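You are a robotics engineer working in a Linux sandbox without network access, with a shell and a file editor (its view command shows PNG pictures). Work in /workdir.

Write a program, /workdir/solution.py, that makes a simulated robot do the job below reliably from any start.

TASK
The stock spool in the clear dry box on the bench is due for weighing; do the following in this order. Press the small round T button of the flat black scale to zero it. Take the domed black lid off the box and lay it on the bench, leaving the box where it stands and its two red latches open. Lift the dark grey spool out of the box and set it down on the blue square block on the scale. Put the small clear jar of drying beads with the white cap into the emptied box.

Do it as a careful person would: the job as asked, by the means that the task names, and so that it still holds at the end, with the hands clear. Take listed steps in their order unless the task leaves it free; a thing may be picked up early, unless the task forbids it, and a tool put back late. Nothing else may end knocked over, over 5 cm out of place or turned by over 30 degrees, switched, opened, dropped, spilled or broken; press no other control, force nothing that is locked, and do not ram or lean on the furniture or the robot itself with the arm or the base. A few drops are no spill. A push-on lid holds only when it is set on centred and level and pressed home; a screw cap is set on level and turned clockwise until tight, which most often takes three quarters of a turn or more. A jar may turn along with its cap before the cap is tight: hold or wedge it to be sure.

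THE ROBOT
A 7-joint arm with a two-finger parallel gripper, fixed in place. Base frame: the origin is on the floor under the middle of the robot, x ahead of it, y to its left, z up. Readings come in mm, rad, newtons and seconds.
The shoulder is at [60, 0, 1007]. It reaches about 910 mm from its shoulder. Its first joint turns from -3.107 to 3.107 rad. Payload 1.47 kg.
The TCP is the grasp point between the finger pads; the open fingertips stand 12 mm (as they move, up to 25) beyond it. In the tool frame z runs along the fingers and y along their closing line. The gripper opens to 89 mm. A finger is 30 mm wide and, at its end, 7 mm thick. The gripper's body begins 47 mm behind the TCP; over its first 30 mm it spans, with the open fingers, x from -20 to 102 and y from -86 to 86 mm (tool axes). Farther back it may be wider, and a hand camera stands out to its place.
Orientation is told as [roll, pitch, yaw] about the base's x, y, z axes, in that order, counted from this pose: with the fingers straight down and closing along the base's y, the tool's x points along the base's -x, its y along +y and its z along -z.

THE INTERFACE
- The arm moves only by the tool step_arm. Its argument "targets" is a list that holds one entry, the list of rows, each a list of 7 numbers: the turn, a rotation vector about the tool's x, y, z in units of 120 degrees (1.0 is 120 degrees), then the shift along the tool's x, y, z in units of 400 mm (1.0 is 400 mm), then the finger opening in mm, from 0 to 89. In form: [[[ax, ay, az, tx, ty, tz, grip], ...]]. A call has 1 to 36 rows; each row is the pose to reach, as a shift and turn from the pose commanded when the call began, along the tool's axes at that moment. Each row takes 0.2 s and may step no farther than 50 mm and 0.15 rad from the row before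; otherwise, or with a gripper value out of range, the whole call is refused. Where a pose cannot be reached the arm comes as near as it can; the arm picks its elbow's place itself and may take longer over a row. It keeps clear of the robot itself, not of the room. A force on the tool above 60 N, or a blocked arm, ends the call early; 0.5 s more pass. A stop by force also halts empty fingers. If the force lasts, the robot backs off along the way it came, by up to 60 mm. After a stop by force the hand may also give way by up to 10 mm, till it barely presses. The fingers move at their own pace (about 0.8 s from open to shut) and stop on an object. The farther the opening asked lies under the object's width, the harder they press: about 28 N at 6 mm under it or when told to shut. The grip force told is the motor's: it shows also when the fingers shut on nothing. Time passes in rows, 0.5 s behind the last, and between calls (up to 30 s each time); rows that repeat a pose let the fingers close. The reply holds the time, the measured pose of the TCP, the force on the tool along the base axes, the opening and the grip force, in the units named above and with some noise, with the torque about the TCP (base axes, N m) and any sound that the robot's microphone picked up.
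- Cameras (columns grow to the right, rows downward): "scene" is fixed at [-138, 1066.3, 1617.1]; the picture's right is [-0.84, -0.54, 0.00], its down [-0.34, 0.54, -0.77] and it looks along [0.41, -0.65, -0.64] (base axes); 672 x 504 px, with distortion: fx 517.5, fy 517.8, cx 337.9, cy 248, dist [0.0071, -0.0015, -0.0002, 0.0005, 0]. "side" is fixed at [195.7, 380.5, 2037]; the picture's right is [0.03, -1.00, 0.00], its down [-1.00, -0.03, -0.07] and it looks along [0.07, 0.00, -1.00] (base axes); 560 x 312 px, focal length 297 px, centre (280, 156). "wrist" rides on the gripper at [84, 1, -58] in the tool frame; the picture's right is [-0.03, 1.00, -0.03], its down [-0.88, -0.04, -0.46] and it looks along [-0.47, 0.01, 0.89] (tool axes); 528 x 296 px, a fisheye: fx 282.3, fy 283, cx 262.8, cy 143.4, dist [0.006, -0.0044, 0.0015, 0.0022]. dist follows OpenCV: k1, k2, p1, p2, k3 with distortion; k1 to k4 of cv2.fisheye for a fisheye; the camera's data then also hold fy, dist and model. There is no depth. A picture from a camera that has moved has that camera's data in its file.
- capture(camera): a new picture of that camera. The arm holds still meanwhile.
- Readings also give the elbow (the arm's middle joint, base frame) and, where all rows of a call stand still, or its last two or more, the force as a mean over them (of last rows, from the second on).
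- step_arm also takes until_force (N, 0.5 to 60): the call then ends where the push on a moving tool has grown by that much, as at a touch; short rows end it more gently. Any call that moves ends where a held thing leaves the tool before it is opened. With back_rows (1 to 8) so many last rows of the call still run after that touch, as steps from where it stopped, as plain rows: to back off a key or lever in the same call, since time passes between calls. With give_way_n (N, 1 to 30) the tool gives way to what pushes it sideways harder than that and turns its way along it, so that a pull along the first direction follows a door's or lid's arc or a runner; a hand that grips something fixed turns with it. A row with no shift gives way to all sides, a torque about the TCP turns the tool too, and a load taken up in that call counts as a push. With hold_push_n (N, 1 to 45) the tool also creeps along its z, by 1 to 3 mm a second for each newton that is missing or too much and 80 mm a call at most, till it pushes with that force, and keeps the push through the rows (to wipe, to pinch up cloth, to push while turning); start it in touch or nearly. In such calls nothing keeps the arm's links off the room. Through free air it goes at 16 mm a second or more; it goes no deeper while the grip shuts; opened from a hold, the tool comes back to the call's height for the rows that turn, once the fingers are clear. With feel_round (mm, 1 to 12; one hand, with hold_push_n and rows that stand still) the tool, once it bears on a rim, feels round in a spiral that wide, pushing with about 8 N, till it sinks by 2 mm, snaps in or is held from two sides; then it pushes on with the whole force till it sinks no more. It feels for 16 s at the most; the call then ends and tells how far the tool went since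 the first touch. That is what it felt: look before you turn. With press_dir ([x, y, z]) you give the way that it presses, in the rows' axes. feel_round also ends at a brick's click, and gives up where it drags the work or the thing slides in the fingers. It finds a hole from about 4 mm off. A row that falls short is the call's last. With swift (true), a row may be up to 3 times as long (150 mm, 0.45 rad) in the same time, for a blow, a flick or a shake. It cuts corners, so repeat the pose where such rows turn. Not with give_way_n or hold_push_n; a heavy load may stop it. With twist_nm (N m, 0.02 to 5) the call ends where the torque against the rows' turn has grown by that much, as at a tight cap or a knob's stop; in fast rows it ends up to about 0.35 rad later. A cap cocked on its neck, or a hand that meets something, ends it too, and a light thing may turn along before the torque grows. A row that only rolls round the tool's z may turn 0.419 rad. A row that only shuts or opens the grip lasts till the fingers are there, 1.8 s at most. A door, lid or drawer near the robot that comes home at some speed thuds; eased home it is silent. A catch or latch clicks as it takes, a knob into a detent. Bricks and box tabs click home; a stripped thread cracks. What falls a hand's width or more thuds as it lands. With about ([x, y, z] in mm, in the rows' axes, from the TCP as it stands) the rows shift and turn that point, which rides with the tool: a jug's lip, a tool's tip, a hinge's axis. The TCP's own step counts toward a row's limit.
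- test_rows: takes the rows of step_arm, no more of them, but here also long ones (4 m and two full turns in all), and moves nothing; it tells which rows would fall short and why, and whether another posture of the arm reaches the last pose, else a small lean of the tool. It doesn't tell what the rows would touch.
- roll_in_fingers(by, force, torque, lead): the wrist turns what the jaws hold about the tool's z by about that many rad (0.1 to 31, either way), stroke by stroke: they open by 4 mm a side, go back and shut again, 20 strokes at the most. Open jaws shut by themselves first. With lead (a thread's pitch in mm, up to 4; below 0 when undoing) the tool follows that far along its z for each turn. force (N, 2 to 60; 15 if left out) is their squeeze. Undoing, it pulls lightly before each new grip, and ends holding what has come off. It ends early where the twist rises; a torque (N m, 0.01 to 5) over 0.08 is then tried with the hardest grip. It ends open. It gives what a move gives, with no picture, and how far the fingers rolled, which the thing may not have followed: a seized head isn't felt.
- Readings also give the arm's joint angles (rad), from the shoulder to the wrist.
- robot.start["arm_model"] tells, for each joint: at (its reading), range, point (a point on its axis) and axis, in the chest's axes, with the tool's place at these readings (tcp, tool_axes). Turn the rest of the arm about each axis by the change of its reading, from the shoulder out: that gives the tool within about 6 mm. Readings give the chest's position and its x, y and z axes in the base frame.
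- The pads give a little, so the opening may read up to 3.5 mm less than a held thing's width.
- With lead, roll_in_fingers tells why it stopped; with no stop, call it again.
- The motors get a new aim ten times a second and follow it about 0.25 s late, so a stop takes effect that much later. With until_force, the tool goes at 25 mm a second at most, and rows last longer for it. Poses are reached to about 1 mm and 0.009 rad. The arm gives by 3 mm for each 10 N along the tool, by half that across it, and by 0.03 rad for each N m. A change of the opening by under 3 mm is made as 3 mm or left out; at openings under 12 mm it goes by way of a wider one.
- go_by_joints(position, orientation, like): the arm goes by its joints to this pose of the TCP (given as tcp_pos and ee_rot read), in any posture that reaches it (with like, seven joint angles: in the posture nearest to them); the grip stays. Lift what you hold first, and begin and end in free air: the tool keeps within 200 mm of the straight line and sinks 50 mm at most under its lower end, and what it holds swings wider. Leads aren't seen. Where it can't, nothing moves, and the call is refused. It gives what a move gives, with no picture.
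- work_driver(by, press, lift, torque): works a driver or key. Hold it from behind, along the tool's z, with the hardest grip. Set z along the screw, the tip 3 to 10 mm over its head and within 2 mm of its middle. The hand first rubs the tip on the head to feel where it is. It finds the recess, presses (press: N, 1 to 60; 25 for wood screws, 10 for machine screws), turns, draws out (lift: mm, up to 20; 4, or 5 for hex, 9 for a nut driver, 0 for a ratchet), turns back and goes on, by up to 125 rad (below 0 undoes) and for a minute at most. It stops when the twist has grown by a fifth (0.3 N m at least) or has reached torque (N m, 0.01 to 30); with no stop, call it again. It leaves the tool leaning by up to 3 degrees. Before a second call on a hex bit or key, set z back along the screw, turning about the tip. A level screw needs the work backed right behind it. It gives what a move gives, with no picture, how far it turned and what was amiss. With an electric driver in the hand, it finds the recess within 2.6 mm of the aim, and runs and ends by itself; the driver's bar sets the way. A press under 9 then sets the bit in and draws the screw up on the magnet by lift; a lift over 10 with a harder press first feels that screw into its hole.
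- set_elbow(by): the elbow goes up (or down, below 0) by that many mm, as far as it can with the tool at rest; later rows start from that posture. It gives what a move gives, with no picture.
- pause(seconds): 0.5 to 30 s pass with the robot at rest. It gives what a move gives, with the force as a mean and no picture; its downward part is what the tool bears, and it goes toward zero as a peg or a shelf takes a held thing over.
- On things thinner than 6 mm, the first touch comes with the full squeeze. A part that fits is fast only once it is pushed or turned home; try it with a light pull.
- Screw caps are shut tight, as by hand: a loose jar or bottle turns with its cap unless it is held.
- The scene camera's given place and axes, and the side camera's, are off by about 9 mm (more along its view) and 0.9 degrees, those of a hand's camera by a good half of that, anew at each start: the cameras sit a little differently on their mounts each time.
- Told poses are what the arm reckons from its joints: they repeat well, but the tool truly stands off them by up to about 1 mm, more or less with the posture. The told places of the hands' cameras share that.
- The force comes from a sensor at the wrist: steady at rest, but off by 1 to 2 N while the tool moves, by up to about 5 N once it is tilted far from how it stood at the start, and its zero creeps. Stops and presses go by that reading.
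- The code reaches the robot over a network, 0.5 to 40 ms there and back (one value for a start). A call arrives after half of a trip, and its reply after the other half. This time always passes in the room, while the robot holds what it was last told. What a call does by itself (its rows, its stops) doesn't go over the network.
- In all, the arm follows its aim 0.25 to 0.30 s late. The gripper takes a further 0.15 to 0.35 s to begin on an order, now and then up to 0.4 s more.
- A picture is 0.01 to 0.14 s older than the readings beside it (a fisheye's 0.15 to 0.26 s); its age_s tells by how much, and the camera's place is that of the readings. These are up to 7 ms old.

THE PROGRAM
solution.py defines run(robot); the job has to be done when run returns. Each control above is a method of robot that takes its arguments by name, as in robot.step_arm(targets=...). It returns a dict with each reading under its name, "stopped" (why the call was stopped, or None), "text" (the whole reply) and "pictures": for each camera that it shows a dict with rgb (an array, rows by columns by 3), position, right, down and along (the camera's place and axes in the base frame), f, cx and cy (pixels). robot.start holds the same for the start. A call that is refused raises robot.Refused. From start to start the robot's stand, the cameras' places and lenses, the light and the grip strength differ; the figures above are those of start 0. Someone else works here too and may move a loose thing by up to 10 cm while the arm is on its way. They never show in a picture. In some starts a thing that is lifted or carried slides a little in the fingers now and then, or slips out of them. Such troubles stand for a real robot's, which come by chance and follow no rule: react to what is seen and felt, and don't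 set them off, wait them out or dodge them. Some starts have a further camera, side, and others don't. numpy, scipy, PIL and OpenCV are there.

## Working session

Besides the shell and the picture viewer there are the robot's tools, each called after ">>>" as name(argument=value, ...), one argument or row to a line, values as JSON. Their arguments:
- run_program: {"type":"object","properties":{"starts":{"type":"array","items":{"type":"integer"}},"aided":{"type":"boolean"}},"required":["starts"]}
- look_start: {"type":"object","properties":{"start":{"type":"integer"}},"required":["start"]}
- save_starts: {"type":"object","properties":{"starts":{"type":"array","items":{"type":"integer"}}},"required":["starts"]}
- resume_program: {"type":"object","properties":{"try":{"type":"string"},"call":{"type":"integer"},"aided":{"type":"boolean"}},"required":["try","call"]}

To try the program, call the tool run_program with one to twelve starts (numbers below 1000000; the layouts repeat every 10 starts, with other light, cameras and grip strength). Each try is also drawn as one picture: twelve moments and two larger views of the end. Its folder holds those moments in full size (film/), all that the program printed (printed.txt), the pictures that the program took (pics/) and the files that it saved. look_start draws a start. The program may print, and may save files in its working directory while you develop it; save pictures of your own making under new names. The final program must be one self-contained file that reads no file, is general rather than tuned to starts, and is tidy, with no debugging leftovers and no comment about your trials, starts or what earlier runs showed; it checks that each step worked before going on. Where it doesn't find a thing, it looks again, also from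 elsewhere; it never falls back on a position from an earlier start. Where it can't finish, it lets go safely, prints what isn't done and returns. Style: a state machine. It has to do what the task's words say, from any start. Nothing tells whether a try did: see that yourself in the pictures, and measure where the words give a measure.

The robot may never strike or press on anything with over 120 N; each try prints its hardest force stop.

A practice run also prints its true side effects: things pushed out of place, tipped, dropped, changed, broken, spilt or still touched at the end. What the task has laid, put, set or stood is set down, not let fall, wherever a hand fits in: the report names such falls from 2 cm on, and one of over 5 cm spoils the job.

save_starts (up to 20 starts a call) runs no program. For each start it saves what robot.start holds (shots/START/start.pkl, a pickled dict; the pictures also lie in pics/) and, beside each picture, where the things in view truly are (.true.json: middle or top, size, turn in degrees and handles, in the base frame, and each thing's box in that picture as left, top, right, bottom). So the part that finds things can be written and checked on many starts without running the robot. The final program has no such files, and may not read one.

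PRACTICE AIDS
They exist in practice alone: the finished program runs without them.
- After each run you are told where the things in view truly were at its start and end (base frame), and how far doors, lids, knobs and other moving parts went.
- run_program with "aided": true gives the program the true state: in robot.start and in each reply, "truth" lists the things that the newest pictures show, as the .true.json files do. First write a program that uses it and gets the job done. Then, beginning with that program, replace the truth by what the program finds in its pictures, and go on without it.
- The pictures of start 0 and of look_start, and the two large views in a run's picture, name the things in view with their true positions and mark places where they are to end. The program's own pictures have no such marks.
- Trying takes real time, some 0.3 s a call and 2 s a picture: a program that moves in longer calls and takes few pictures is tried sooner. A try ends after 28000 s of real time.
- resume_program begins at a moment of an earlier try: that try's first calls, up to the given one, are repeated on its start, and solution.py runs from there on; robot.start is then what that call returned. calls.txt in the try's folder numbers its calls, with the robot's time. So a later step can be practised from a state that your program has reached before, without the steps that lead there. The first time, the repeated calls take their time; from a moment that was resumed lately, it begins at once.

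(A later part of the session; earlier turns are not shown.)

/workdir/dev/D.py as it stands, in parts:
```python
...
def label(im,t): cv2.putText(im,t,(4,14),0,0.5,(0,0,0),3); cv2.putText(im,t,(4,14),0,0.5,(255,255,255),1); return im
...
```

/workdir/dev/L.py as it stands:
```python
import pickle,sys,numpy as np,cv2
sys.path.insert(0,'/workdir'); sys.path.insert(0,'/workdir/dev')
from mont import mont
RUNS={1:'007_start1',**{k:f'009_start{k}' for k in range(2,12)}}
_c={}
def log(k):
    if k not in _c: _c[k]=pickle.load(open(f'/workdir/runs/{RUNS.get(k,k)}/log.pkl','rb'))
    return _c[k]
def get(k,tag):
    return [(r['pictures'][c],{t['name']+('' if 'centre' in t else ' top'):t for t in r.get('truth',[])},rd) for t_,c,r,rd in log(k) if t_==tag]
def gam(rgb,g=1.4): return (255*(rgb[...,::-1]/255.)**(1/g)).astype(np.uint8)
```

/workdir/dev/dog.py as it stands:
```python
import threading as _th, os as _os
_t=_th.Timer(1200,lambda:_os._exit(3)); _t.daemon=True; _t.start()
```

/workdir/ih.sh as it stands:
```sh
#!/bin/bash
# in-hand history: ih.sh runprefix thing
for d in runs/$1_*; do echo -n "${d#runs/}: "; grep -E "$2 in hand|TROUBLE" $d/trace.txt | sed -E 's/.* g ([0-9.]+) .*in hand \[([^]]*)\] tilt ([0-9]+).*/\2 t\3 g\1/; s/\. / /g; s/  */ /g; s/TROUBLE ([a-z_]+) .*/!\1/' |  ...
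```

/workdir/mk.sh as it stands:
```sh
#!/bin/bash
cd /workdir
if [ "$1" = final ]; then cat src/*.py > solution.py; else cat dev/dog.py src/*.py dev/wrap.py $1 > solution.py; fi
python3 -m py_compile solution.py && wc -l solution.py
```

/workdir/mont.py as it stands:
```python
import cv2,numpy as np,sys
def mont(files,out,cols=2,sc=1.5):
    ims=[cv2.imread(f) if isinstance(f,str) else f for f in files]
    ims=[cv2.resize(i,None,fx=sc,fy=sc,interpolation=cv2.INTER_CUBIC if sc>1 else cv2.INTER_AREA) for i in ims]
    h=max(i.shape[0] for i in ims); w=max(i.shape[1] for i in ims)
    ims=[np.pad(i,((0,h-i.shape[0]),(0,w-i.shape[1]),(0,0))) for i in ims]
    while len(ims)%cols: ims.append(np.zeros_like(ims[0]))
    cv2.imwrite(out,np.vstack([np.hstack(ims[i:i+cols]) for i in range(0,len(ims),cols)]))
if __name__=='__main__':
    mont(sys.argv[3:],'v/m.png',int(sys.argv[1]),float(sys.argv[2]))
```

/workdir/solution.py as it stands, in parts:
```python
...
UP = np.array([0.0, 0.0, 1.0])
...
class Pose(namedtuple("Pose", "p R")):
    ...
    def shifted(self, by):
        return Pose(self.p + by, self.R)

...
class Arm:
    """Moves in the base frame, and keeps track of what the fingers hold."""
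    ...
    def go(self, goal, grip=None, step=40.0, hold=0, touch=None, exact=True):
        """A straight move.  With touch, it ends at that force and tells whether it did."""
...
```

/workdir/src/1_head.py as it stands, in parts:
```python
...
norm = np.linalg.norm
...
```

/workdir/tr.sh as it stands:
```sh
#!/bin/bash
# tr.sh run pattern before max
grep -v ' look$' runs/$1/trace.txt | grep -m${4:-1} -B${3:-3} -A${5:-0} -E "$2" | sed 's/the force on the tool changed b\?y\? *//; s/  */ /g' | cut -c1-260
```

View /workdir/v/m.png

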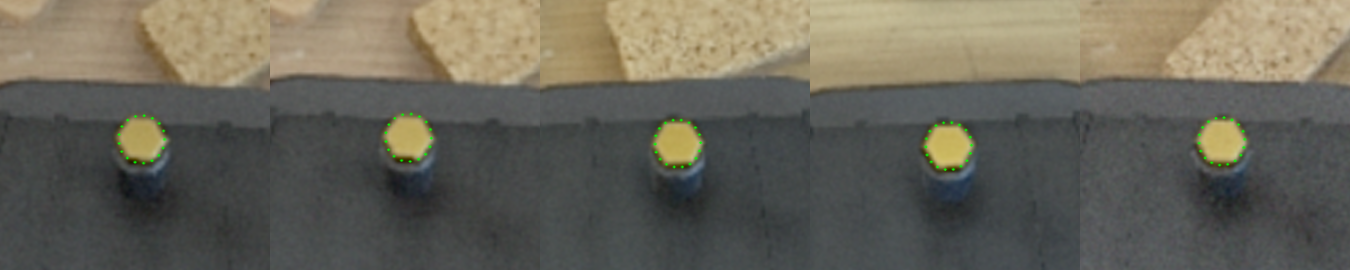

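```bash
cd /workdir && cat > /tmp/x.py <<'E'

def run(robot):
    arm=Arm(robot)
    def tell(tag):
        t=[t for t in arm.reply.get('truth') or [] if t['name']=='rear dry box lid']
        print(tag,np.round(arm.tool.p),arm.reply['wrist_force'],arm.gap,[(x['centre'],x['tilt']) for x in t])
    arm.grip=0; tell('start')
    for k in range(4):
        arm.go(arm.tool.shifted(-UP*3.5),step=2); tell('down')
        if arm.reply['wrist_force'][2]>4: break
    arm.go(arm.tool,grip=30,hold=3); tell('open')
    arm.go(arm.tool.shifted(UP*80),step=8); tell('up')
E
cat src/*.py /tmp/x.py > solution.py
```

```text
(no output)
```

>>> resume_program(
  try="048_start131",
  call=109,
  aided=true,
)

```text
start 131: the program ran to its end; ended at 187 s after 6 calls; force stops 0; side effects: drybox3 lid was dropped, not set down; picture: runs/049_start131/film.png
truly, at the start (base frame, mm): kitchen scale tare button middle [545.0, 60.0, 867.0], slid to -0.0 (shut 0.0, open 2.0); rear dry box middle [304.0, 538.0, 935.0], turned -52.0 degrees; filament spool middle [304.0, 538.0, 956.0], turned 39.0 degrees; weighing riser top [604.0, 148.0, 896.0], turned -42.0 degrees; desiccant jar middle [110.0, 703.0, 912.0], turned -52.0 degrees; rear dry box top [304.0, 538.0, 858.0], turned -52.0 degrees; rear dry box left latch middle [255.0, 600.0, 1028.0], turned to 60.0 degrees (shut 0.0, open 60.0); rear dry box lid middle [304.0, 538.0, 1051.0], turned -52.0 degrees; jar lid middle [110.0, 703.0, 972.0], turned -52.0 degrees
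truly, at the end (base frame, mm): kitchen scale tare button middle [545.0, 60.0, 867.0], slid to -0.0 (shut 0.0, open 2.0); rear dry box middle [305.0, 537.0, 935.0], turned -52.0 degrees; filament spool middle [305.0, 537.0, 956.0], turned -142.0 degrees; weighing riser top [604.0, 148.0, 896.0], turned -42.0 degrees; desiccant jar middle [110.0, 703.0, 912.0], turned -52.0 degrees; rear dry box top [305.0, 537.0, 858.0], turned -52.0 degrees; rear dry box lid middle [436.0, 342.0, 877.0], turned 139.0 degrees; rear dry box right latch middle [353.0, 474.0, 1028.0], turned to 60.0 degrees (shut 0.0, open 60.0); kitchen scale middle [579.0, 156.0, 857.0], turned -52.0 degrees; job card middle [614.0, 410.0, 858.0], turned -55.0 degrees; weighing riser middle [604.0, 148.0, 881.0], turned -38.0 degrees; pad of job cards middle [615.0, 426.0, 853.0], turned -49.0 degrees; printed clip middle [515.0, 530.0, 856.0], turned 107.0 degrees; rear dry box left latch middle [257.0, 600.0, 1028.0], turned to 60.0 degrees (shut 0.0, open 60.0); rubber stamp middle [689.0, 567.0, 887.0], turned -18.0 degrees; sanding block middle [521.0, 642.0, 863.0], turned -12.0 degrees
truly, parts that move: kitchen scale tare button slides from 0 (shut) to 2 (open) mm: -0 at the start, -0 to 1.8 on the way, -0 at the end; rear dry box left latch turns from 0 (shut) to 60 (open) degrees: 60 at the start, 60 to 60 on the way, 60 at the end; rear dry box right latch turns from 0 (shut) to 60 (open) degrees: 60 at the start, 60 to 60 on the way, 60 at the end; tool drawer slides from 0 (shut) to 380 (open) mm: 27.5 at the start, 27.5 to 27.5 on the way, 27.5 at the end; spares drawer slides from 0 (shut) to 380 (open) mm: 0 at the start, 0 to 0 on the way, 0 at the end; dryer heat dial turns from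 -50 (shut) to 50 (open) degrees: -50 at the start, -50 to -50 on the way, -50 at the end; dryer start key slides from 0 (shut) to 2 (open) mm: -0 at the start, -0 to -0 on the way, -0 at the end
start [464. 301. 934.] [0.3, -0.5, -1.6] 16.9 [([435.0, 340.0, 887.0], 174)]
down [464. 301. 931.] [0.4, -0.4, -1.3] 16.9 [([435.0, 340.0, 884.0], 174)]
down [464. 302. 928.] [0.5, -1.2, 0.8] 16.9 [([435.0, 341.0, 881.0], 176)]
down [464. 301. 925.] [0.1, -2.0, 1.2] 16.9 [([435.0, 341.0, 879.0], 177)]
down [464. 302. 923.] [-0.8, -1.6, 3.7] 16.9 [([436.0, 342.0, 877.0], 178)]
open [464. 302. 923.] [0.5, -0.5, 0.1] 29.5 [([436.0, 342.0, 877.0], 179)]
up [ 465.  302. 1001.] [0.4, -0.5, -0.7] 29.5 [([436.0, 342.0, 877.0], 179)]
```

```bash
cd /workdir && ./mk.sh final && for t in spool jar; do ./ih.sh 048 $t | sed -E 's/ g[0-9.]+//g' | cut -c1-260; done; ./tr.sh 048_start128 'STATE stow_jar' 2 1 12; ./tr.sh 048_start132 'STATE stow_jar' 2 1 12
```

```text
1410 solution.py
048_start126: -49 2 78 t90|-50 0 78 t91|-49 0 77 t91|-50 0 77 t91|-50 0 77 t91|-51 0 77 t90|
048_start128: -49 -0 78 t90|-49 0 78 t90|-49 -1 78 t90|-50 -1 78 t90|-49 -0 78 t90|-50 -0 78 t90|
048_start130: !lay_lid|-48 -0 78 t90|-48 0 78 t90|-48 0 78 t90|-49 -0 78 t90|-49 1 78 t90|-49 0 79 t90|
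048_start131: !grip_lid|!lay_lid|-50 -1 78 t90|-51 -1 78 t91|-54 -0 84 t90|-57 -0 87 t90|-57 -0 87 t90|-56 0 87 t90|
048_start132: -49 -0 79 t90|-48 -1 78 t90|-50 0 81 t90|-55 -1 86 t90|-54 -1 86 t90|-54 -1 86 t90|
048_start133: -49 0 78 t90|-49 1 77 t90|-49 1 77 t90|-50 0 77 t90|-50 0 77 t90|-50 -0 77 t90|
048_start126: -22 0 66 t1|-22 -0 67 t1|-23 -1 66 t14|-23 -2 66 t15|-23 -2 66 t15|-23 -2 66 t15|-22 -2 66 t15|-22 -2 67 t2|-22 -2 66 t1|
048_start128: -21 0 66 t0|-21 0 66 t0|-22 -0 66 t16|-21 0 66 t16|-22 -0 66 t16|-21 -0 66 t16|-21 0 66 t16|-22 -0 66 t0|-21 1 66 t0|
048_start130: !lay_lid|-20 -0 68 t0|-20 -0 68 t0|-20 -0 68 t16|-20 -0 68 t16|-20 -0 68 t16|-20 -0 68 t16|-21 0 69 t16|-21 -1 68 t0|-21 0 67 t1|
048_start131: !grip_lid|!lay_lid|-22 -2 68 t1|-22 -2 68 t1|-22 -1 68 t15|-23 -2 68 t15|-22 -1 68 t15|-22 -2 68 t14|-22 -2 68 t15|-23 -1 68 t1|-22 -2 69 t1|
048_start132: -21 -0 69 t0|-21 -0 68 t0|-21 1 69 t16|-21 -0 69 t16|-21 -0 69 t16|-21 -1 69 t16|-21 1 69 t16|-21 0 68 t0|-21 0 69 t0|
048_start133: -24 -0 67 t0|-23 1 67 t0|-24 0 67 t16|-23 -1 66 t16|-23 -1 66 t16|-23 -0 66 t16|-24 -1 66 t16|-24 -1 66 t1|-23 -1 66 t0|
 136 207.9 [-16 756 993] st 628 F [0.9, -0.3, 1.0] g 67.7 
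 137 209.7 [ -16 749 1018] st 629 F [0.6, -0.3, -1.0] g 67.7 [jar in hand [-21. 0. 66.] tilt 0]
STATE stow_jar
 138 213.4 [ 61 649 1203] st 631 F [0.6, -0.1, -1.0] g 67.7 [jar in hand [-21. 0. 66.] tilt 0]
 139 215.9 [ 163 577 1212] st 578 F [1.1, -0.4, -0.5] g 67.7 [jar in hand [-22. -0. 66.] tilt 16]
 140 217.3 [ 182 601 1188] st 583 F [0.9, -0.3, -1.1] g 67.7 [jar in hand [-21. 0. 66.] tilt 16]
 141 218.2 [ 182 601 1187] st 581 F [0.7, -0.2, -0.9] g 67.7 [jar in hand [-22. -0. 66.] tilt 16]
 144 219.1 [ 182 602 1182] st 579 F [0.6, -0.1, -0.4] g 67.7 [jar in hand [-21. -0. 66.] tilt 16]
 145 222.8 [ 181 601 1137] st 553 F [0.6, -0.3, -1.0] g 67.7 u4 [jar in hand [-21. 0. 66.] tilt 16]
 146 227.4 [ 211 638 1053] st 609 F [0.7, 0.1, -1.3] g 67.7 u4 [jar in hand [-22. -0. 66.] tilt 0]
 147 232.7 [ 211 638 1004] st 586 F [0.5, 0.2, 0.7] g 67.7 u4 row 24: [jar in hand [-21. 1. 66.] tilt 0]
 148 234.8 [ 211 637 1004] st 587 F [0.0, -0.8, 0.1] g 80.9 <jar moved [-2. -3. -2.] tilt 4.0>
 149 236.2 [ 211 638 1034] st 599 F [0.6, 0.0, 0.7] g 80.2 <jar moved [-3. -2. -3.] tilt 7.0>
 150 237.5 [ 212 638 1094] st 626 F [1.1, -0.1, 0.8] g 80.9 
 151 238.6 [ 206 610 1144] st 629 F [1.3, -0.1, 0.5] g 80.2 
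 121 188.2 [116 711 990] st 584 F [-0.7, -0.3, 1.4] g 67.7 
 122 189.7 [ 116 711 1015] st 593 F [0.6, 0.5, -1.5] g 67.7 [jar in hand [-21. -0. 69.] tilt 0]
STATE stow_jar
 123 193.0 [ 181 636 1198] st 629 F [0.4, 0.2, -2.0] g 67.7 [jar in hand [-21. -0. 68.] tilt 0]
 124 195.6 [ 262 507 1209] st 550 F [0.3, 0.1, -1.9] g 67.7 [jar in hand [-21. 1. 69.] tilt 16]
 125 196.9 [ 287 526 1184] st 553 F [0.2, 0.0, -1.2] g 67.7 [jar in hand [-21. -0. 69.] tilt 16]
 126 197.8 [ 285 527 1183] st 553 F [0.2, 0.2, -2.0] g 67.7 [jar in hand [-21. -0. 69.] tilt 16]
 129 198.8 [ 287 527 1178] st 550 F [0.2, 0.3, -1.6] g 67.7 [jar in hand [-21. -1. 69.] tilt 16]
 130 202.3 [ 287 527 1134] st 520 F [0.3, 0.2, -1.5] g 67.7 u4 [jar in hand [-21. 1. 69.] tilt 16]
 131 206.8 [ 322 558 1048] st 577 F [0.4, 0.2, -1.7] g 67.7 u4 [jar in hand [-21. 0. 68.] tilt 0]
 132 211.8 [ 322 559 1002] st 558 F [0.4, 0.7, -1.0] g 67.7 u4 row 22: [jar in hand [-21. 0. 69.] tilt 0]
 133 213.7 [ 322 559 1002] st 558 F [-0.7, -0.4, -0.7] g 80.9 <jar moved [-1. -2. -2.] tilt 4.0>
 134 215.0 [ 322 559 1031] st 569 F [0.0, 0.6, -0.3] g 80.9 <jar moved [-3. -2. -2.] tilt 7.0>
 135 216.3 [ 321 559 1092] st 596 F [0.3, 0.0, 0.2] g 80.9 
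 136 217.2 [ 321 558 1139] st 622 F [0.2, 0.7, -0.3] g 80.9 
```

```bash
cd /workdir && cp solution.py sol_050.py && awk 'length>120' solution.py | wc -l && grep -n "truth\|pickle\|open(" solution.py; python3 -m pyflakes solution.py 2>&1 | head
```

```text
0
python3.13: No module named pyflakes
```

>>> run_program(
  starts=[140,141,142,143,144,145,146,147,148,149,150,151],
)

```text
start 140: the program ran to its end; ended at 230 s after 142 calls; force stops 0; side effects: none; picture: runs/050_start140/film.png
truly, at the start (base frame, mm): kitchen scale tare button middle [568.0, 154.0, 872.0], slid to -0.0 (shut 0.0, open 2.0); rear dry box middle [242.0, 579.0, 940.0], turned -41.0 degrees; filament spool middle [242.0, 579.0, 961.0], turned 49.0 degrees; weighing riser top [599.0, 290.0, 901.0], turned -63.0 degrees; desiccant jar middle [21.0, 705.0, 917.0], turned -41.0 degrees; rear dry box right latch middle [302.0, 527.0, 1033.0], turned to 60.0 degrees (shut 0.0, open 60.0); rear dry box lid middle [242.0, 579.0, 1056.0], turned -41.0 degrees; rear dry box left latch middle [182.0, 631.0, 1033.0], turned to 60.0 degrees (shut 0.0, open 60.0)
truly, at the end (base frame, mm): kitchen scale tare button middle [568.0, 154.0, 872.0], slid to -0.0 (shut 0.0, open 2.0); rear dry box middle [242.0, 578.0, 940.0], turned -41.0 degrees; filament spool middle [597.0, 286.0, 1001.0], turned 49.0 degrees; weighing riser top [599.0, 290.0, 901.0], turned -63.0 degrees; desiccant jar middle [238.0, 573.0, 924.0], turned 5.0 degrees; rear dry box right latch middle [302.0, 526.0, 1033.0], turned to 60.0 degrees (shut 0.0, open 60.0); rear dry box left latch middle [182.0, 630.0, 1033.0], turned to 60.0 degrees (shut 0.0, open 60.0); jar lid middle [232.0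, 569.0, 984.0], turned 5.0 degrees; rear dry box lid middle [408.0, 419.0, 882.0], turned -41.0 degrees; sanding block middle [406.0, 721.0, 868.0], turned -22.0 degrees; printed clip middle [491.0, 616.0, 861.0], turned 153.0 degrees; nail brush middle [306.0, 824.0, 870.0], turned -105.0 degrees; sponge middle [164.0, 856.0, 869.0]
truly, parts that move: kitchen scale tare button slides from 0 (shut) to 2 (open) mm: -0 at the start, -0 to 0.3 on the way, -0 at the end; rear dry box right latch turns from 0 (shut) to 60 (open) degrees: 60 at the start, 60 to 60 on the way, 60 at the end; rear dry box left latch turns from 0 (shut) to 60 (open) degrees: 60 at the start, 60 to 60 on the way, 60 at the end; tool drawer slides from 0 (shut) to 380 (open) mm: 36.1 at the start, 36.1 to 36.1 on the way, 36.1 at the end; spares drawer slides from 0 (shut) to 380 (open) mm: 0 at the start, 0 to 0 on the way, 0 at the end; dryer heat dial turns from -50 (shut) to 50 (open) degrees: -50 at the start, -50 to -50 on the way, -50 at the end; dryer start key slides from 0 (shut) to 2 (open) mm: -0 at the start, -0 to -0 on the way, -0 at the end

start 141: the program ran to its end; ended at 250 s after 155 calls; force stops 0; side effects: none; picture: runs/050_start141/film.png
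truly, at the start (base frame, mm): kitchen scale tare button middle [545.0, 60.0, 867.0], slid to -0.0 (shut 0.0, open 2.0); rear dry box middle [304.0, 538.0, 935.0], turned -52.0 degrees; filament spool middle [304.0, 538.0, 956.0], turned 39.0 degrees; weighing riser top [604.0, 148.0, 896.0], turned -42.0 degrees; desiccant jar middle [110.0, 703.0, 912.0], turned -52.0 degrees; rear dry box lid middle [304.0, 538.0, 1051.0], turned -52.0 degrees; rear dry box right latch middle [353.0, 475.0, 1028.0], turned to 60.0 degrees (shut 0.0, open 60.0); rear dry box left latch middle [255.0, 600.0, 1028.0], turned to 60.0 degrees (shut 0.0, open 60.0)
truly, at the end (base frame, mm): kitchen scale tare button middle [545.0, 60.0, 867.0], slid to -0.0 (shut 0.0, open 2.0); rear dry box middle [304.0, 538.0, 935.0], turned -52.0 degrees; filament spool middle [609.0, 149.0, 996.0], turned -142.0 degrees; weighing riser top [604.0, 148.0, 896.0], turned -42.0 degrees; desiccant jar middle [305.0, 537.0, 923.0], turned -10.0 degrees; rear dry box left latch middle [255.0, 600.0, 1028.0], turned to 60.0 degrees (shut 0.0, open 60.0); rear dry box right latch middle [353.0, 475.0, 1028.0], turned to 60.0 degrees (shut 0.0, open 60.0); jar lid middle [305.0, 538.0, 983.0], turned -10.0 degrees; rear dry box lid middle [439.0, 350.0, 877.0], turned -52.0 degrees; printed clip middle [509.0, 526.0, 856.0], turned 111.0 degrees; sanding block middle [520.0, 639.0, 863.0], turned -14.0 degrees; nail brush middle [441.0, 767.0, 865.0], turned -75.0 degrees; sponge middle [313.0, 817.0, 864.0]
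truly, parts that move: kitchen scale tare button slides from 0 (shut) to 2 (open) mm: -0 at the start, -0 to -0 on the way, -0 at the end; rear dry box right latch turns from 0 (shut) to 60 (open) degrees: 60 at the start, 60 to 60 on the way, 60 at the end; rear dry box left latch turns from 0 (shut) to 60 (open) degrees: 60 at the start, 60 to 60 on the way, 60 at the end; dryer start key slides from 0 (shut) to 2 (open) mm: -0 at the start, -0 to -0 on the way, -0 at the end; tool drawer slides from 0 (shut) to 380 (open) mm: 27.5 at the start, 27.5 to 27.5 on the way, 27.5 at the end; spares drawer slides from 0 (shut) to 380 (open) mm: 0 at the start, 0 to 0 on the way, 0 at the end; dryer heat dial turns from -50 (shut) to 50 (open) degrees: -50 at the start, -50 to -50 on the way, -50 at the end

start 142: the program ran to its end; ended at 228 s after 144 calls; force stops 0; side effects: none; picture: runs/050_start142/film.png
truly, at the start (base frame, mm): kitchen scale tare button middle [589.0, 100.0, 874.0], slid to -0.0 (shut 0.0, open 2.0); rear dry box middle [319.0, 562.0, 942.0], turned -48.0 degrees; filament spool middle [319.0, 562.0, 962.0], turned 42.0 degrees; weighing riser top [643.0, 222.0, 902.0], turned 15.0 degrees; desiccant jar middle [115.0, 716.0, 919.0], turned -48.0 degrees; rear dry box top [319.0, 562.0, 865.0], turned -48.0 degrees; rear dry box left latch middle [266.0, 622.0, 1035.0], turned to 60.0 degrees (shut 0.0, open 60.0); rear dry box lid middle [319.0, 562.0, 1058.0], turned -48.0 degrees; jar lid middle [115.0, 716.0, 979.0], turned -48.0 degrees; rear dry box right latch middle [372.0, 503.0, 1035.0], turned to 60.0 degrees (shut 0.0, open 60.0)
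truly, at the end (base frame, mm): kitchen scale tare button middle [589.0, 100.0, 874.0], slid to -0.0 (shut 0.0, open 2.0); rear dry box middle [319.0, 562.0, 942.0], turned -49.0 degrees; filament spool middle [640.0, 217.0, 1003.0], turned 41.0 degrees; weighing riser top [643.0, 221.0, 902.0], turned 14.0 degrees; desiccant jar middle [322.0, 567.0, 926.0], turned -3.0 degrees; rear dry box right latch middle [371.0, 502.0, 1035.0], turned to 60.0 degrees (shut 0.0, open 60.0); rear dry box left latch middle [266.0, 621.0, 1035.0], turned to 60.0 degrees (shut 0.0, open 60.0); jar lid middle [326.0, 573.0, 985.0], turned -3.0 degrees; rear dry box lid middle [467.0, 385.0, 883.0], turned -48.0 degrees; nail brush middle [359.0, 770.0, 872.0], turned -43.0 degrees; printed clip middle [521.0, 606.0, 863.0], turned 163.0 degrees; sanding block middle [494.0, 685.0, 870.0], turned 2.0 degrees; sponge middle [277.0, 846.0, 871.0]
truly, parts that move: kitchen scale tare button slides from 0 (shut) to 2 (open) mm: -0 at the start, -0 to 0.5 on the way, -0 at the end; rear dry box left latch turns from 0 (shut) to 60 (open) degrees: 60 at the start, 60 to 60 on the way, 60 at the end; rear dry box right latch turns from 0 (shut) to 60 (open) degrees: 60 at the start, 60 to 60 on the way, 60 at the end; tool drawer slides from 0 (shut) to 380 (open) mm: 0 at the start, 0 to 0 on the way, 0 at the end; spares drawer slides from 0 (shut) to 380 (open) mm: 0 at the start, 0 to 0 on the way, 0 at the end; dryer heat dial turns from -50 (shut) to 50 (open) degrees: -50 at the start, -50 to -50 on the way, -50 at the end

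start 143: the program ran to its end; ended at 227 s after 140 calls; force stops 0; side effects: none; picture: runs/050_start143/film.png
truly, at the start (base frame, mm): kitchen scale tare button middle [598.0, 102.0, 866.0], slid to -0.0 (shut 0.0, open 2.0); rear dry box middle [303.0, 549.0, 934.0], turned -45.0 degrees; filament spool middle [303.0, 549.0, 954.0], turned 45.0 degrees; weighing riser top [642.0, 231.0, 894.0], turned 98.0 degrees; desiccant jar middle [92.0, 691.0, 911.0], turned -45.0 degrees; rear dry box lid middle [303.0, 549.0, 1050.0], turned -45.0 degrees; rear dry box left latch middle [248.0, 606.0, 1026.0], turned to 60.0 degrees (shut 0.0, open 60.0); rear dry box right latch middle [359.0, 493.0, 1026.0], turned to 60.0 degrees (shut 0.0, open 60.0); jar lid middle [92.0, 691.0, 971.0], turned -45.0 degrees
truly, at the end (base frame, mm): kitchen scale tare button middle [598.0, 102.0, 866.0], slid to -0.0 (shut 0.0, open 2.0); rear dry box middle [303.0, 548.0, 934.0], turned -45.0 degrees; filament spool middle [639.0, 225.0, 995.0], turned 45.0 degrees; weighing riser top [642.0, 231.0, 894.0], turned 98.0 degrees; desiccant jar middle [306.0, 553.0, 918.0], turned 2.0 degrees; rear dry box right latch middle [359.0, 492.0, 1026.0], turned to 60.0 degrees (shut 0.0, open 60.0); rear dry box left latch middle [247.0, 604.0, 1026.0], turned to 60.0 degrees (shut 0.0, open 60.0); jar lid middle [310.0, 559.0, 977.0], turned 2.0 degrees; rear dry box lid middle [459.0, 379.0, 875.0], turned -45.0 degrees; printed clip middle [512.0, 547.0, 855.0], turned -18.0 degrees; sanding block middle [512.0, 653.0, 862.0], turned -29.0 degrees; sponge middle [247.0, 824.0, 863.0]; nail brush middle [420.0, 794.0, 864.0], turned -114.0 degrees
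truly, parts that move: kitchen scale tare button slides from 0 (shut) to 2 (open) mm: -0 at the start, -0 to -0 on the way, -0 at the end; rear dry box left latch turns from 0 (shut) to 60 (open) degrees: 60 at the start, 60 to 60 on the way, 60 at the end; rear dry box right latch turns from 0 (shut) to 60 (open) degrees: 60 at the start, 60 to 60 on the way, 60 at the end; tool drawer slides from 0 (shut) to 380 (open) mm: 0 at the start, 0 to 0 on the way, 0 at the end; spares drawer slides from 0 (shut) to 380 (open) mm: 65.1 at the start, 65.1 to 65.1 on the way, 65.1 at the end; dryer heat dial turns from -50 (shut) to 50 (open) degrees: -50 at the start, -50 to -50 on the way, -50 at the end

start 144: the program ran to its end; ended at 231 s after 141 calls; force stops 0; side effects: none; picture: runs/050_start144/film.png
truly, at the start (base frame, mm): kitchen scale tare button middle [581.0, 161.0, 860.0], slid to -0.0 (shut 0.0, open 2.0); rear dry box middle [302.0, 619.0, 928.0], turned -47.0 degrees; filament spool middle [302.0, 619.0, 949.0], turned 43.0 degrees; weighing riser top [628.0, 286.0, 889.0], turned 112.0 degrees; desiccant jar middle [96.0, 768.0, 905.0], turned -47.0 degrees; rear dry box top [302.0, 619.0, 851.0], turned -47.0 degrees
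truly, at the end (base frame, mm): kitchen scale tare button middle [581.0, 161.0, 860.0], slid to -0.0 (shut 0.0, open 2.0); rear dry box middle [303.0, 618.0, 928.0], turned -47.0 degrees; filament spool middle [632.0, 292.0, 989.0], turned -137.0 degrees; weighing riser top [628.0, 286.0, 889.0], turned 112.0 degrees; desiccant jar middle [299.0, 614.0, 912.0], turned 0.0 degrees; rear dry box right latch middle [357.0, 560.0, 1021.0], turned to 60.0 degrees (shut 0.0, open 60.0); rear dry box left latch middle [249.0, 677.0, 1021.0], turned to 60.0 degrees (shut 0.0, open 60.0); jar lid middle [293.0, 609.0, 972.0], turned 0.0 degrees; rear dry box lid middle [459.0, 436.0, 870.0], turned -47.0 degrees; printed clip middle [487.0, 588.0, 849.0], turned -171.0 degrees; nail brush middle [381.0, 827.0, 858.0], turned -139.0 degrees; sanding block middle [498.0, 744.0, 856.0], turned -34.0 degrees
truly, parts that move: kitchen scale tare button slides from 0 (shut) to 2 (open) mm: -0 at the start, -0 to -0 on the way, -0 at the end; rear dry box right latch turns from 0 (shut) to 60 (open) degrees: 60 at the start, 60 to 60 on the way, 60 at the end; rear dry box left latch turns from 0 (shut) to 60 (open) degrees: 60 at the start, 60 to 60 on the way, 60 at the end; tool drawer slides from 0 (shut) to 380 (open) mm: 67 at the start, 67 to 67 on the way, 67 at the end; spares drawer slides from 0 (shut) to 380 (open) mm: 0 at the start, 0 to 0 on the way, 0 at the end; dryer heat dial turns from -50 (shut) to 50 (open) degrees: -50 at the start, -50 to -50 on the way, -50 at the end

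start 145: the program ran to its end; ended at 241 s after 149 calls; force stops 0; side effects: none; picture: runs/050_start145/film.png
truly, at the start (base frame, mm): kitchen scale tare button middle [629.0, 50.0, 864.0], slid to -0.0 (shut 0.0, open 2.0); rear dry box middle [366.0, 516.0, 932.0], turned -49.0 degrees; filament spool middle [366.0, 516.0, 953.0], turned 41.0 degrees; weighing riser top [679.0, 180.0, 893.0], turned -48.0 degrees; desiccant jar middle [164.0, 672.0, 909.0], turned -49.0 degrees; rear dry box top [366.0, 516.0, 855.0], turned -49.0 degrees; rear dry box lid middle [366.0, 516.0, 1048.0], turned -49.0 degrees; rear dry box right latch middle [418.0, 456.0, 1025.0], turned to 60.0 degrees (shut 0.0, open 60.0); rear dry box left latch middle [314.0, 576.0, 1025.0], turned to 60.0 degrees (shut 0.0, open 60.0)
truly, at the end (base frame, mm): kitchen scale tare button middle [629.0, 50.0, 864.0], slid to -0.0 (shut 0.0, open 2.0); rear dry box middle [367.0, 517.0, 932.0], turned -49.0 degrees; filament spool middle [684.0, 185.0, 993.0], turned -139.0 degrees; weighing riser top [679.0, 180.0, 893.0], turned -48.0 degrees; desiccant jar middle [366.0, 517.0, 921.0], turned 1.0 degrees; rear dry box left latch middle [315.0, 577.0, 1025.0], turned to 60.0 degrees (shut 0.0, open 60.0); rear dry box right latch middle [419.0, 457.0, 1025.0], turned to 60.0 degrees (shut 0.0, open 60.0); jar lid middle [366.0, 517.0, 981.0], turned 1.0 degrees; rear dry box lid middle [509.0, 335.0, 874.0], turned -49.0 degrees; sanding block middle [530.0, 632.0, 860.0], turned 13.0 degrees; printed clip middle [601.0, 549.0, 853.0], turned -172.0 degrees; sponge middle [324.0, 794.0, 862.0]; nail brush middle [434.0, 778.0, 862.0], turned -85.0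 degrees
truly, parts that move: kitchen scale tare button slides from 0 (shut) to 2 (open) mm: -0 at the start, -0 to 1.9 on the way, -0 at the end; rear dry box right latch turns from 0 (shut) to 60 (open) degrees: 60 at the start, 60 to 60 on the way, 60 at the end; rear dry box left latch turns from 0 (shut) to 60 (open) degrees: 60 at the start, 60 to 60 on the way, 60 at the end; tool drawer slides from 0 (shut) to 380 (open) mm: 0 at the start, 0 to 0 on the way, 0 at the end; spares drawer slides from 0 (shut) to 380 (open) mm: 0 at the start, 0 to 0 on the way, 0 at the end

start 146: the program ran to its end; ended at 233 s after 142 calls; force stops 0; side effects: none; picture: runs/050_start146/film.png
truly, at the start (base frame, mm): kitchen scale tare button middle [640.0, 186.0, 874.0], slid to -0.0 (shut 0.0, open 2.0); rear dry box middle [318.0, 613.0, 942.0], turned -42.0 degrees; filament spool middle [318.0, 613.0, 963.0], turned 49.0 degrees; weighing riser top [683.0, 307.0, 903.0], turned 90.0 degrees; desiccant jar middle [98.0, 742.0, 919.0], turned -42.0 degrees; rear dry box top [318.0, 613.0, 865.0], turned -42.0 degrees
truly, at the end (base frame, mm): kitchen scale tare button middle [640.0, 186.0, 874.0], slid to -0.0 (shut 0.0, open 2.0); rear dry box middle [319.0, 614.0, 942.0], turned -42.0 degrees; filament spool middle [688.0, 312.0, 1003.0], turned -132.0 degrees; weighing riser top [683.0, 307.0, 903.0], turned 90.0 degrees; desiccant jar middle [319.0, 613.0, 930.0], turned 10.0 degrees; rear dry box right latch middle [378.0, 562.0, 1035.0], turned to 60.0 degrees (shut 0.0, open 60.0); rear dry box left latch middle [259.0, 667.0, 1035.0], turned to 60.0 degrees (shut 0.0, open 60.0); jar lid middle [318.0, 613.0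, 990.0], turned 10.0 degrees; rear dry box lid middle [484.0, 454.0, 884.0], turned -41.0 degrees; sanding block middle [466.0, 750.0, 870.0], turned 20.0 degrees; printed clip middle [515.0, 665.0, 863.0], turned -17.0 degrees; nail brush middle [411.0, 822.0, 872.0], turned -137.0 degrees
truly, parts that move: kitchen scale tare button slides from 0 (shut) to 2 (open) mm: -0 at the start, -0 to 1.4 on the way, -0 at the end; rear dry box right latch turns from 0 (shut) to 60 (open) degrees: 60 at the start, 60 to 60 on the way, 60 at the end; rear dry box left latch turns from 0 (shut) to 60 (open) degrees: 60 at the start, 60 to 60 on the way, 60 at the end; tool drawer slides from 0 (shut) to 380 (open) mm: 0 at the start, 0 to 0 on the way, 0 at the end; spares drawer slides from 0 (shut) to 380 (open) mm: 0 at the start, 0 to 0 on the way, 0 at the end; dryer heat dial turns from -50 (shut) to 50 (open) degrees: -50 at the start, -50 to -50 on the way, -50 at the end

start 147: the program ran to its end; ended at 260 s after 165 calls; force stops 0; side effects: none; picture: runs/050_start147/film.png
truly, at the start (base frame, mm): kitchen scale tare button middle [635.0, 170.0, 875.0], slid to -0.0 (shut 0.0, open 2.0); rear dry box middle [305.0, 592.0, 943.0], turned -41.0 degrees; filament spool middle [305.0, 592.0, 963.0], turned 50.0 degrees; weighing riser top [652.0, 300.0, 903.0], turned -144.0 degrees; desiccant jar middle [83.0, 717.0, 920.0], turned -41.0 degrees; rear dry box right latch middle [365.0, 540.0, 1036.0], turned to 60.0 degrees (shut 0.0, open 60.0); rear dry box lid middle [305.0, 592.0, 1059.0], turned -41.0 degrees
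truly, at the end (base frame, mm): kitchen scale tare button middle [635.0, 170.0, 875.0], slid to -0.0 (shut 0.0, open 2.0); rear dry box middle [305.0, 592.0, 943.0], turned -41.0 degrees; filament spool middle [657.0, 306.0, 1004.0], turned -131.0 degrees; weighing riser top [652.0, 300.0, 903.0], turned -144.0 degrees; desiccant jar middle [304.0, 592.0, 931.0], turned 11.0 degrees; rear dry box left latch middle [245.0, 644.0, 1036.0], turned to 60.0 degrees (shut 0.0, open 60.0); rear dry box right latch middle [365.0, 541.0, 1036.0], turned to 60.0 degrees (shut 0.0, open 60.0); jar lid middle [303.0, 592.0, 991.0], turned 11.0 degrees; nail brush middle [345.0, 789.0, 873.0], turned -128.0 degrees; rear dry box lid middle [474.0, 435.0, 884.0], turned -40.0 degrees; sanding block middle [480.0, 703.0, 871.0], turned 55.0 degrees; printed clip middle [545.0, 615.0, 864.0], turned 126.0 degrees
truly, parts that move: kitchen scale tare button slides from 0 (shut) to 2 (open) mm: -0 at the start, -0 to -0 on the way, -0 at the end; rear dry box right latch turns from 0 (shut) to 60 (open) degrees: 60 at the start, 60 to 60 on the way, 60 at the end; rear dry box left latch turns from 0 (shut) to 60 (open) degrees: 60 at the start, 60 to 60 on the way, 60 at the end; tool drawer slides from 0 (shut) to 380 (open) mm: 0 at the start, 0 to 0 on the way, 0 at the end; spares drawer slides from 0 (shut) to 380 (open) mm: 0 at the start, 0 to 0 on the way, 0 at the end; dryer heat dial turns from -50 (shut) to 50 (open) degrees: -50 at the start, -50 to -50 on the way, -50 at the end; dryer start key slides from 0 (shut) to 2 (open) mm: -0 at the start, -0 to -0 on the way, -0 at the end

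start 148: the program ran to its end; ended at 234 s after 142 calls; force stops 0; side effects: none; picture: runs/050_start148/film.png
truly, at the start (base frame, mm): kitchen scale tare button middle [546.0, 225.0, 879.0], slid to -0.0 (shut 0.0, open 2.0); rear dry box middle [208.0, 640.0, 946.0], turned -39.0 degrees; filament spool middle [208.0, 640.0, 967.0], turned 51.0 degrees; weighing riser top [563.0, 347.0, 907.0], turned -94.0 degrees; desiccant jar middle [-17.0, 761.0, 923.0], turned -39.0 degrees; rear dry box lid middle [208.0, 640.0, 1062.0], turned -39.0 degrees; rear dry box left latch middle [147.0, 691.0, 1039.0], turned to 60.0 degrees (shut 0.0, open 60.0); rear dry box right latch middle [269.0, 590.0, 1039.0], turned to 60.0 degrees (shut 0.0, open 60.0); jar lid middle [-17.0, 761.0, 983.0], turned -39.0 degrees
truly, at the end (base frame, mm): kitchen scale tare button middle [546.0, 225.0, 879.0], slid to -0.0 (shut 0.0, open 2.0); rear dry box middle [209.0, 640.0, 946.0], turned -40.0 degrees; filament spool middle [561.0, 341.0, 1007.0], turned 50.0 degrees; weighing riser top [563.0, 347.0, 907.0], turned -94.0 degrees; desiccant jar middle [204.0, 635.0, 930.0], turned 7.0 degrees; rear dry box left latch middle [147.0, 691.0, 1039.0], turned to 60.0 degrees (shut 0.0, open 60.0); rear dry box right latch middle [270.0, 589.0, 1039.0], turned to 60.0 degrees (shut 0.0, open 60.0); jar lid middle [199.0, 631.0, 990.0], turned 7.0 degrees; rear dry box lid middle [379.0, 486.0, 888.0], turned -40.0 degrees; printed clip middle [407.0, 697.0, 867.0], turned 169.0 degrees; sanding block middle [348.0, 803.0, 874.0], turned 25.0 degrees; nail brush middle [266.0, 913.0, 876.0], turned -125.0 degrees; sponge middle [147.0, 939.0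, 876.0]
truly, parts that move: kitchen scale tare button slides from 0 (shut) to 2 (open) mm: -0 at the start, -0 to 1.5 on the way, -0 at the end; rear dry box left latch turns from 0 (shut) to 60 (open) degrees: 60 at the start, 60 to 60 on the way, 60 at the end; rear dry box right latch turns from 0 (shut) to 60 (open) degrees: 60 at the start, 60 to 60 on the way, 60 at the end; tool drawer slides from 0 (shut) to 380 (open) mm: 43.9 at the start, 43.9 to 43.9 on the way, 43.9 at the end; spares drawer slides from 0 (shut) to 380 (open) mm: 0 at the start, 0 to 0 on the way, 0 at the end; dryer heat dial turns from -50 (shut) to 50 (open) degrees: -50 at the start, -50 to -50 on the way, -50 at the end

start 149: the program ran to its end; ended at 219 s after 138 calls; force stops 0; side effects: none; picture: runs/050_start149/film.png
truly, at the start (base frame, mm): kitchen scale tare button middle [591.0, 130.0, 867.0], slid to -0.0 (shut 0.0, open 2.0); rear dry box middle [330.0, 598.0, 935.0], turned -49.0 degrees; filament spool middle [330.0, 598.0, 956.0], turned 41.0 degrees; weighing riser top [642.0, 254.0, 895.0], turned -91.0 degrees; desiccant jar middle [129.0, 755.0, 912.0], turned -49.0 degrees; rear dry box right latch middle [382.0, 538.0, 1028.0], turned to 60.0 degrees (shut 0.0, open 60.0); rear dry box lid middle [330.0, 598.0, 1051.0], turned -49.0 degrees
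truly, at the end (base frame, mm): kitchen scale tare button middle [591.0, 130.0, 867.0], slid to -0.0 (shut 0.0, open 2.0); rear dry box middle [331.0, 599.0, 935.0], turned -49.0 degrees; filament spool middle [639.0, 250.0, 996.0], turned 41.0 degrees; weighing riser top [642.0, 254.0, 895.0], turned -91.0 degrees; desiccant jar middle [326.0, 596.0, 919.0], turned -3.0 degrees; rear dry box left latch middle [280.0, 659.0, 1028.0], turned to 60.0 degrees (shut 0.0, open 60.0); rear dry box right latch middle [383.0, 538.0, 1028.0], turned to 60.0 degrees (shut 0.0, open 60.0); jar lid middle [320.0, 591.0, 978.0], turned -3.0 degrees; rear dry box lid middle [472.0, 416.0, 876.0], turned -49.0 degrees; printed clip middle [521.0, 574.0, 856.0], turned 180.0 degrees; sanding block middle [519.0, 678.0, 863.0], turned -18.0 degrees; nail brush middle [456.0, 805.0, 865.0], turned -143.0 degrees
truly, parts that move: kitchen scale tare button slides from 0 (shut) to 2 (open) mm: -0 at the start, -0 to 1.7 on the way, -0 at the end; rear dry box right latch turns from 0 (shut) to 60 (open) degrees: 60 at the start, 60 to 60 on the way, 60 at the end; rear dry box left latch turns from 0 (shut) to 60 (open) degrees: 60 at the start, 60 to 60 on the way, 60 at the end; tool drawer slides from 0 (shut) to 380 (open) mm: 41.1 at the start, 41.1 to 41.1 on the way, 41.1 at the end; spares drawer slides from 0 (shut) to 380 (open) mm: 0 at the start, 0 to 0 on the way, 0 at the end; dryer heat dial turns from -50 (shut) to 50 (open) degrees: -50 at the start, -50 to -50 on the way, -50 at the end; dryer start key slides from 0 (shut) to 2 (open) mm: -0 at the start, -0 to -0 on the way, -0 at the end

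start 150: the program ran to its end; ended at 222 s after 139 calls; force stops 0; side effects: none; picture: runs/050_start150/film.png
truly, at the start (base frame, mm): kitchen scale tare button middle [568.0, 154.0, 872.0], slid to -0.0 (shut 0.0, open 2.0); rear dry box middle [242.0, 579.0, 940.0], turned -41.0 degrees; filament spool middle [242.0, 579.0, 961.0], turned 49.0 degrees; weighing riser top [599.0, 290.0, 901.0], turned -63.0 degrees; desiccant jar middle [21.0, 705.0, 917.0], turned -41.0 degrees; rear dry box top [242.0, 579.0, 863.0], turned -41.0 degrees; rear dry box right latch middle [302.0, 527.0, 1033.0], turned to 60.0 degrees (shut 0.0, open 60.0); rear dry box lid middle [242.0, 579.0, 1056.0], turned -41.0 degrees; rear dry box left latch middle [182.0, 631.0, 1033.0], turned to 60.0 degrees (shut 0.0, open 60.0); jar lid middle [21.0, 705.0, 977.0], turned -41.0 degrees
truly, at the end (base frame, mm): kitchen scale tare button middle [568.0, 154.0, 872.0], slid to -0.0 (shut 0.0, open 2.0); rear dry box middle [241.0, 577.0, 940.0], turned -41.0 degrees; filament spool middle [603.0, 294.0, 1001.0], turned -131.0 degrees; weighing riser top [600.0, 290.0, 901.0], turned -63.0 degrees; desiccant jar middle [245.0, 582.0, 924.0], turned 7.0 degrees; rear dry box right latch middle [301.0, 525.0, 1033.0], turned to 60.0 degrees (shut 0.0, open 60.0); rear dry box left latch middle [181.0, 629.0, 1033.0], turned to 60.0 degrees (shut 0.0, open 60.0); jar lid middle [248.0, 589.0, 984.0], turned 7.0 degrees; rear dry box lid middle [410.0, 422.0, 882.0], turned -41.0 degrees; sanding block middle [406.0, 721.0, 868.0], turned -22.0 degrees; printed clip middle [491.0, 616.0, 861.0], turned 153.0 degrees; nail brush middle [306.0, 824.0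, 870.0], turned -105.0 degrees; sponge middle [164.0, 856.0, 869.0]
truly, parts that move: kitchen scale tare button slides from 0 (shut) to 2 (open) mm: -0 at the start, -0 to 1.8 on the way, -0 at the end; rear dry box right latch turns from 0 (shut) to 60 (open) degrees: 60 at the start, 60 to 60 on the way, 60 at the end; rear dry box left latch turns from 0 (shut) to 60 (open) degrees: 60 at the start, 60 to 60 on the way, 60 at the end; tool drawer slides from 0 (shut) to 380 (open) mm: 36.1 at the start, 36.1 to 36.1 on the way, 36.1 at the end; spares drawer slides from 0 (shut) to 380 (open) mm: 0 at the start, 0 to 0 on the way, 0 at the end; dryer heat dial turns from -50 (shut) to 50 (open) degrees: -50 at the start, -50 to -50 on the way, -50 at the end

start 151: the program ran to its end; ended at 230 s after 141 calls; force stops 0; side effects: none; picture: runs/050_start151/film.png
truly, at the start (base frame, mm): kitchen scale tare button middle [545.0, 60.0, 867.0], slid to -0.0 (shut 0.0, open 2.0); rear dry box middle [304.0, 538.0, 935.0], turned -52.0 degrees; filament spool middle [304.0, 538.0, 956.0], turned 39.0 degrees; weighing riser top [604.0, 148.0, 896.0], turned -42.0 degrees; desiccant jar middle [110.0, 703.0, 912.0], turned -52.0 degrees; rear dry box right latch middle [353.0, 475.0, 1028.0], turned to 60.0 degrees (shut 0.0, open 60.0); rear dry box lid middle [304.0, 538.0, 1051.0], turned -52.0 degrees
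truly, at the end (base frame, mm): kitchen scale tare button middle [545.0, 60.0, 867.0], slid to -0.0 (shut 0.0, open 2.0); rear dry box middle [304.0, 538.0, 935.0], turned -52.0 degrees; filament spool middle [598.0, 142.0, 996.0], turned 38.0 degrees; weighing riser top [604.0, 148.0, 896.0], turned -42.0 degrees; desiccant jar middle [304.0, 538.0, 923.0], turned -9.0 degrees; rear dry box left latch middle [255.0, 600.0, 1028.0], turned to 60.0 degrees (shut 0.0, open 60.0); rear dry box right latch middle [353.0, 475.0, 1028.0], turned to 60.0 degrees (shut 0.0, open 60.0); jar lid middle [304.0, 538.0, 983.0], turned -9.0 degrees; rear dry box lid middle [438.0, 350.0, 877.0], turned -52.0 degrees; printed clip middle [509.0, 526.0, 856.0], turned 111.0 degrees; sanding block middle [520.0, 639.0, 863.0], turned -14.0 degrees; nail brush middle [441.0, 767.0, 865.0], turned -75.0 degrees; sponge middle [313.0, 817.0, 864.0]
truly, parts that move: kitchen scale tare button slides from 0 (shut) to 2 (open) mm: -0 at the start, -0 to -0 on the way, -0 at the end; rear dry box right latch turns from 0 (shut) to 60 (open) degrees: 60 at the start, 60 to 60 on the way, 60 at the end; rear dry box left latch turns from 0 (shut) to 60 (open) degrees: 60 at the start, 60 to 60 on the way, 60 at the end; tool drawer slides from 0 (shut) to 380 (open) mm: 27.5 at the start, 27.5 to 27.5 on the way, 27.5 at the end; spares drawer slides from 0 (shut) to 380 (open) mm: 0 at the start, 0 to 0 on the way, 0 at the end; dryer heat dial turns from -50 (shut) to 50 (open) degrees: -50 at the start, -50 to -50 on the way, -50 at the end; dryer start key slides from 0 (shut) to 2 (open) mm: -0 at the start, -0 to -0 on the way, -0 at the end
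```

```bash
cd /workdir && cat dev/disp.py; ls runs/050_start141/pics | tr '\n' ' '; echo; sed -n 288,296p src/5_job.py; for s in runs/050_*; do echo "$s printed: [$(cat $s/printed.txt)] pics $(ls $s/pics/*.png | wc -l)"; done
```

```text
import sys,glob,json,cv2,numpy as np
sys.path.insert(0,'/workdir/dev')
from D import label,mont
ims=[]
for d in sorted(glob.glob(f'/workdir/runs/{sys.argv[1]}_*')):
    fs=sorted(glob.glob(d+'/pics/*_wrist.png'))
    for k,t in ((11,'before'),(12,'after')):
        im=cv2.imread(fs[k])[...,::-1]; h,w=im.shape[:2]
        im=cv2.resize(im[int(.15*h):int(.85*h),int(.1*w):int(.7*w)],(320,210)); ims.append(label(im.copy(),d.split('start')[1]+' '+t))
mont(ims,'/workdir/v/m.png',4,1.0)
000_scene.json 000_scene.png 000_side.json 000_side.png 000_wrist.json 000_wrist.png 003_wrist.json 003_wrist.png 007_wrist.json 007_wrist.png 010_wrist.json 010_wrist.png 014_wrist.json 014_wrist.png 017_wrist.json 017_wrist.png 022_wrist.json 022_wrist.png 026_wrist.json 026_wrist.png 029_wrist.json 029_wrist.png 033_wrist.json 033_wrist.png 041_wrist.json 041_wrist.png 044_wrist.json 044_wrist.png 051_wrist.json 051_wrist.png 056_wrist.json 056_wrist.png 059_wrist.json 059_wrist.png 063_wrist.json 063_wrist.png 069_wrist.json 069_wrist.png 077_wrist.json 077_wrist.png 081_wrist.json 081_wrist.png 084_wrist.json 084_wrist.png 088_wrist.json 088_wrist.png 109_wrist.json 109_wrist.png 112_wrist.json 112_wrist.png 116_wrist.json 116_wrist.png 119_wrist.json 119_wrist.png 123_wrist.json 123_wrist.png 131_wrist.json 131_wrist.png 133_scene.json 133_scene.png 138_scene.json 138_scene.png 144_wrist.json 144_wrist.png 148_wrist.json 148_wrist.png 152_wrist.json 152_wrist.png 159_wrist.json 159_wrist.png 162_wrist.json 162_wrist.png 173_wrist.json 173_wrist.png 174_wrist.json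 174_wrist.png 186_wrist.json 186_wrist.png 
        arm.go(touching.shifted(UP * 12), step=12)
        pressed = arm.go(touching.shifted(-UP * (10 + 0.6 * force)), step=1.5, touch=force)
        arm.go(above, step=20, hold=1)
        if not pressed:
            raise Trouble("the button was not felt")
        return State.CHECK_ZERO

    def check_zero(self):
        scale = self.where["scale"]
runs/050_start140 printed: [] pics 36
runs/050_start141 printed: [] pics 39
runs/050_start142 printed: [] pics 37
runs/050_start143 printed: [] pics 35
runs/050_start144 printed: [] pics 35
runs/050_start145 printed: [] pics 37
runs/050_start146 printed: [] pics 35
runs/050_start147 printed: [] pics 40
runs/050_start148 printed: [] pics 35
runs/050_start149 printed: [] pics 35
runs/050_start150 printed: [] pics 35
runs/050_start151 printed: [] pics 35
```

```bash
cd /workdir && cat > dev/disp2.py <<'E'
import sys,glob,json,cv2,numpy as np
sys.path.insert(0,'/workdir/dev')
from D import *
def load(f):
    j=json.load(open(f[:-4]+'.json')); j=dict(j); j['rgb']=cv2.imread(f)[...,::-1]; return j
rows=[]
for d in sorted(glob.glob(f'/workdir/runs/{sys.argv[1]}_*')):
    fs=sorted(glob.glob(d+'/pics/*_wrist.png')); ims=[]
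    p0=np.array(load(fs[11])['position']); near=[]
    for f in fs[11:]:
        p=load(f)
        if norm((np.array(p['position'])-p0)[:2])>160: break
        near.append(p)
    for p,t in ((near[0],'before'),(near[-1],'after (%d)'%(len(near)-1))):
        im=p['rgb']; h,w=im.shape[:2]
        im=cv2.resize(im[int(.2*h):int(.8*h),int(.1*w):int(.6*w)],(220,148))[...,::-1]
        rows.append(label(im.copy(),d.split('start')[1]+' '+t))
import mont as M
M.mont(rows,'/workdir/v/m.png',6,1.0)
E
PYTHONPATH=/workdir python3 dev/disp2.py 050
```

```text
Traceback (most recent call last):
  File "/workdir/dev/disp2.py", line 1, in <module>
    import sys,glob,json,cv2,numpy as np
ModuleNotFoundError: No module named 'cv2'
```

View /workdir/v/m.png

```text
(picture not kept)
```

```bash
cd /workdir && sed -i "s#^import mont as M#sys.path.insert(0,'/workdir'); import mont as M#" dev/disp2.py && python3 dev/disp2.py 050
```

```text
(no output)
```

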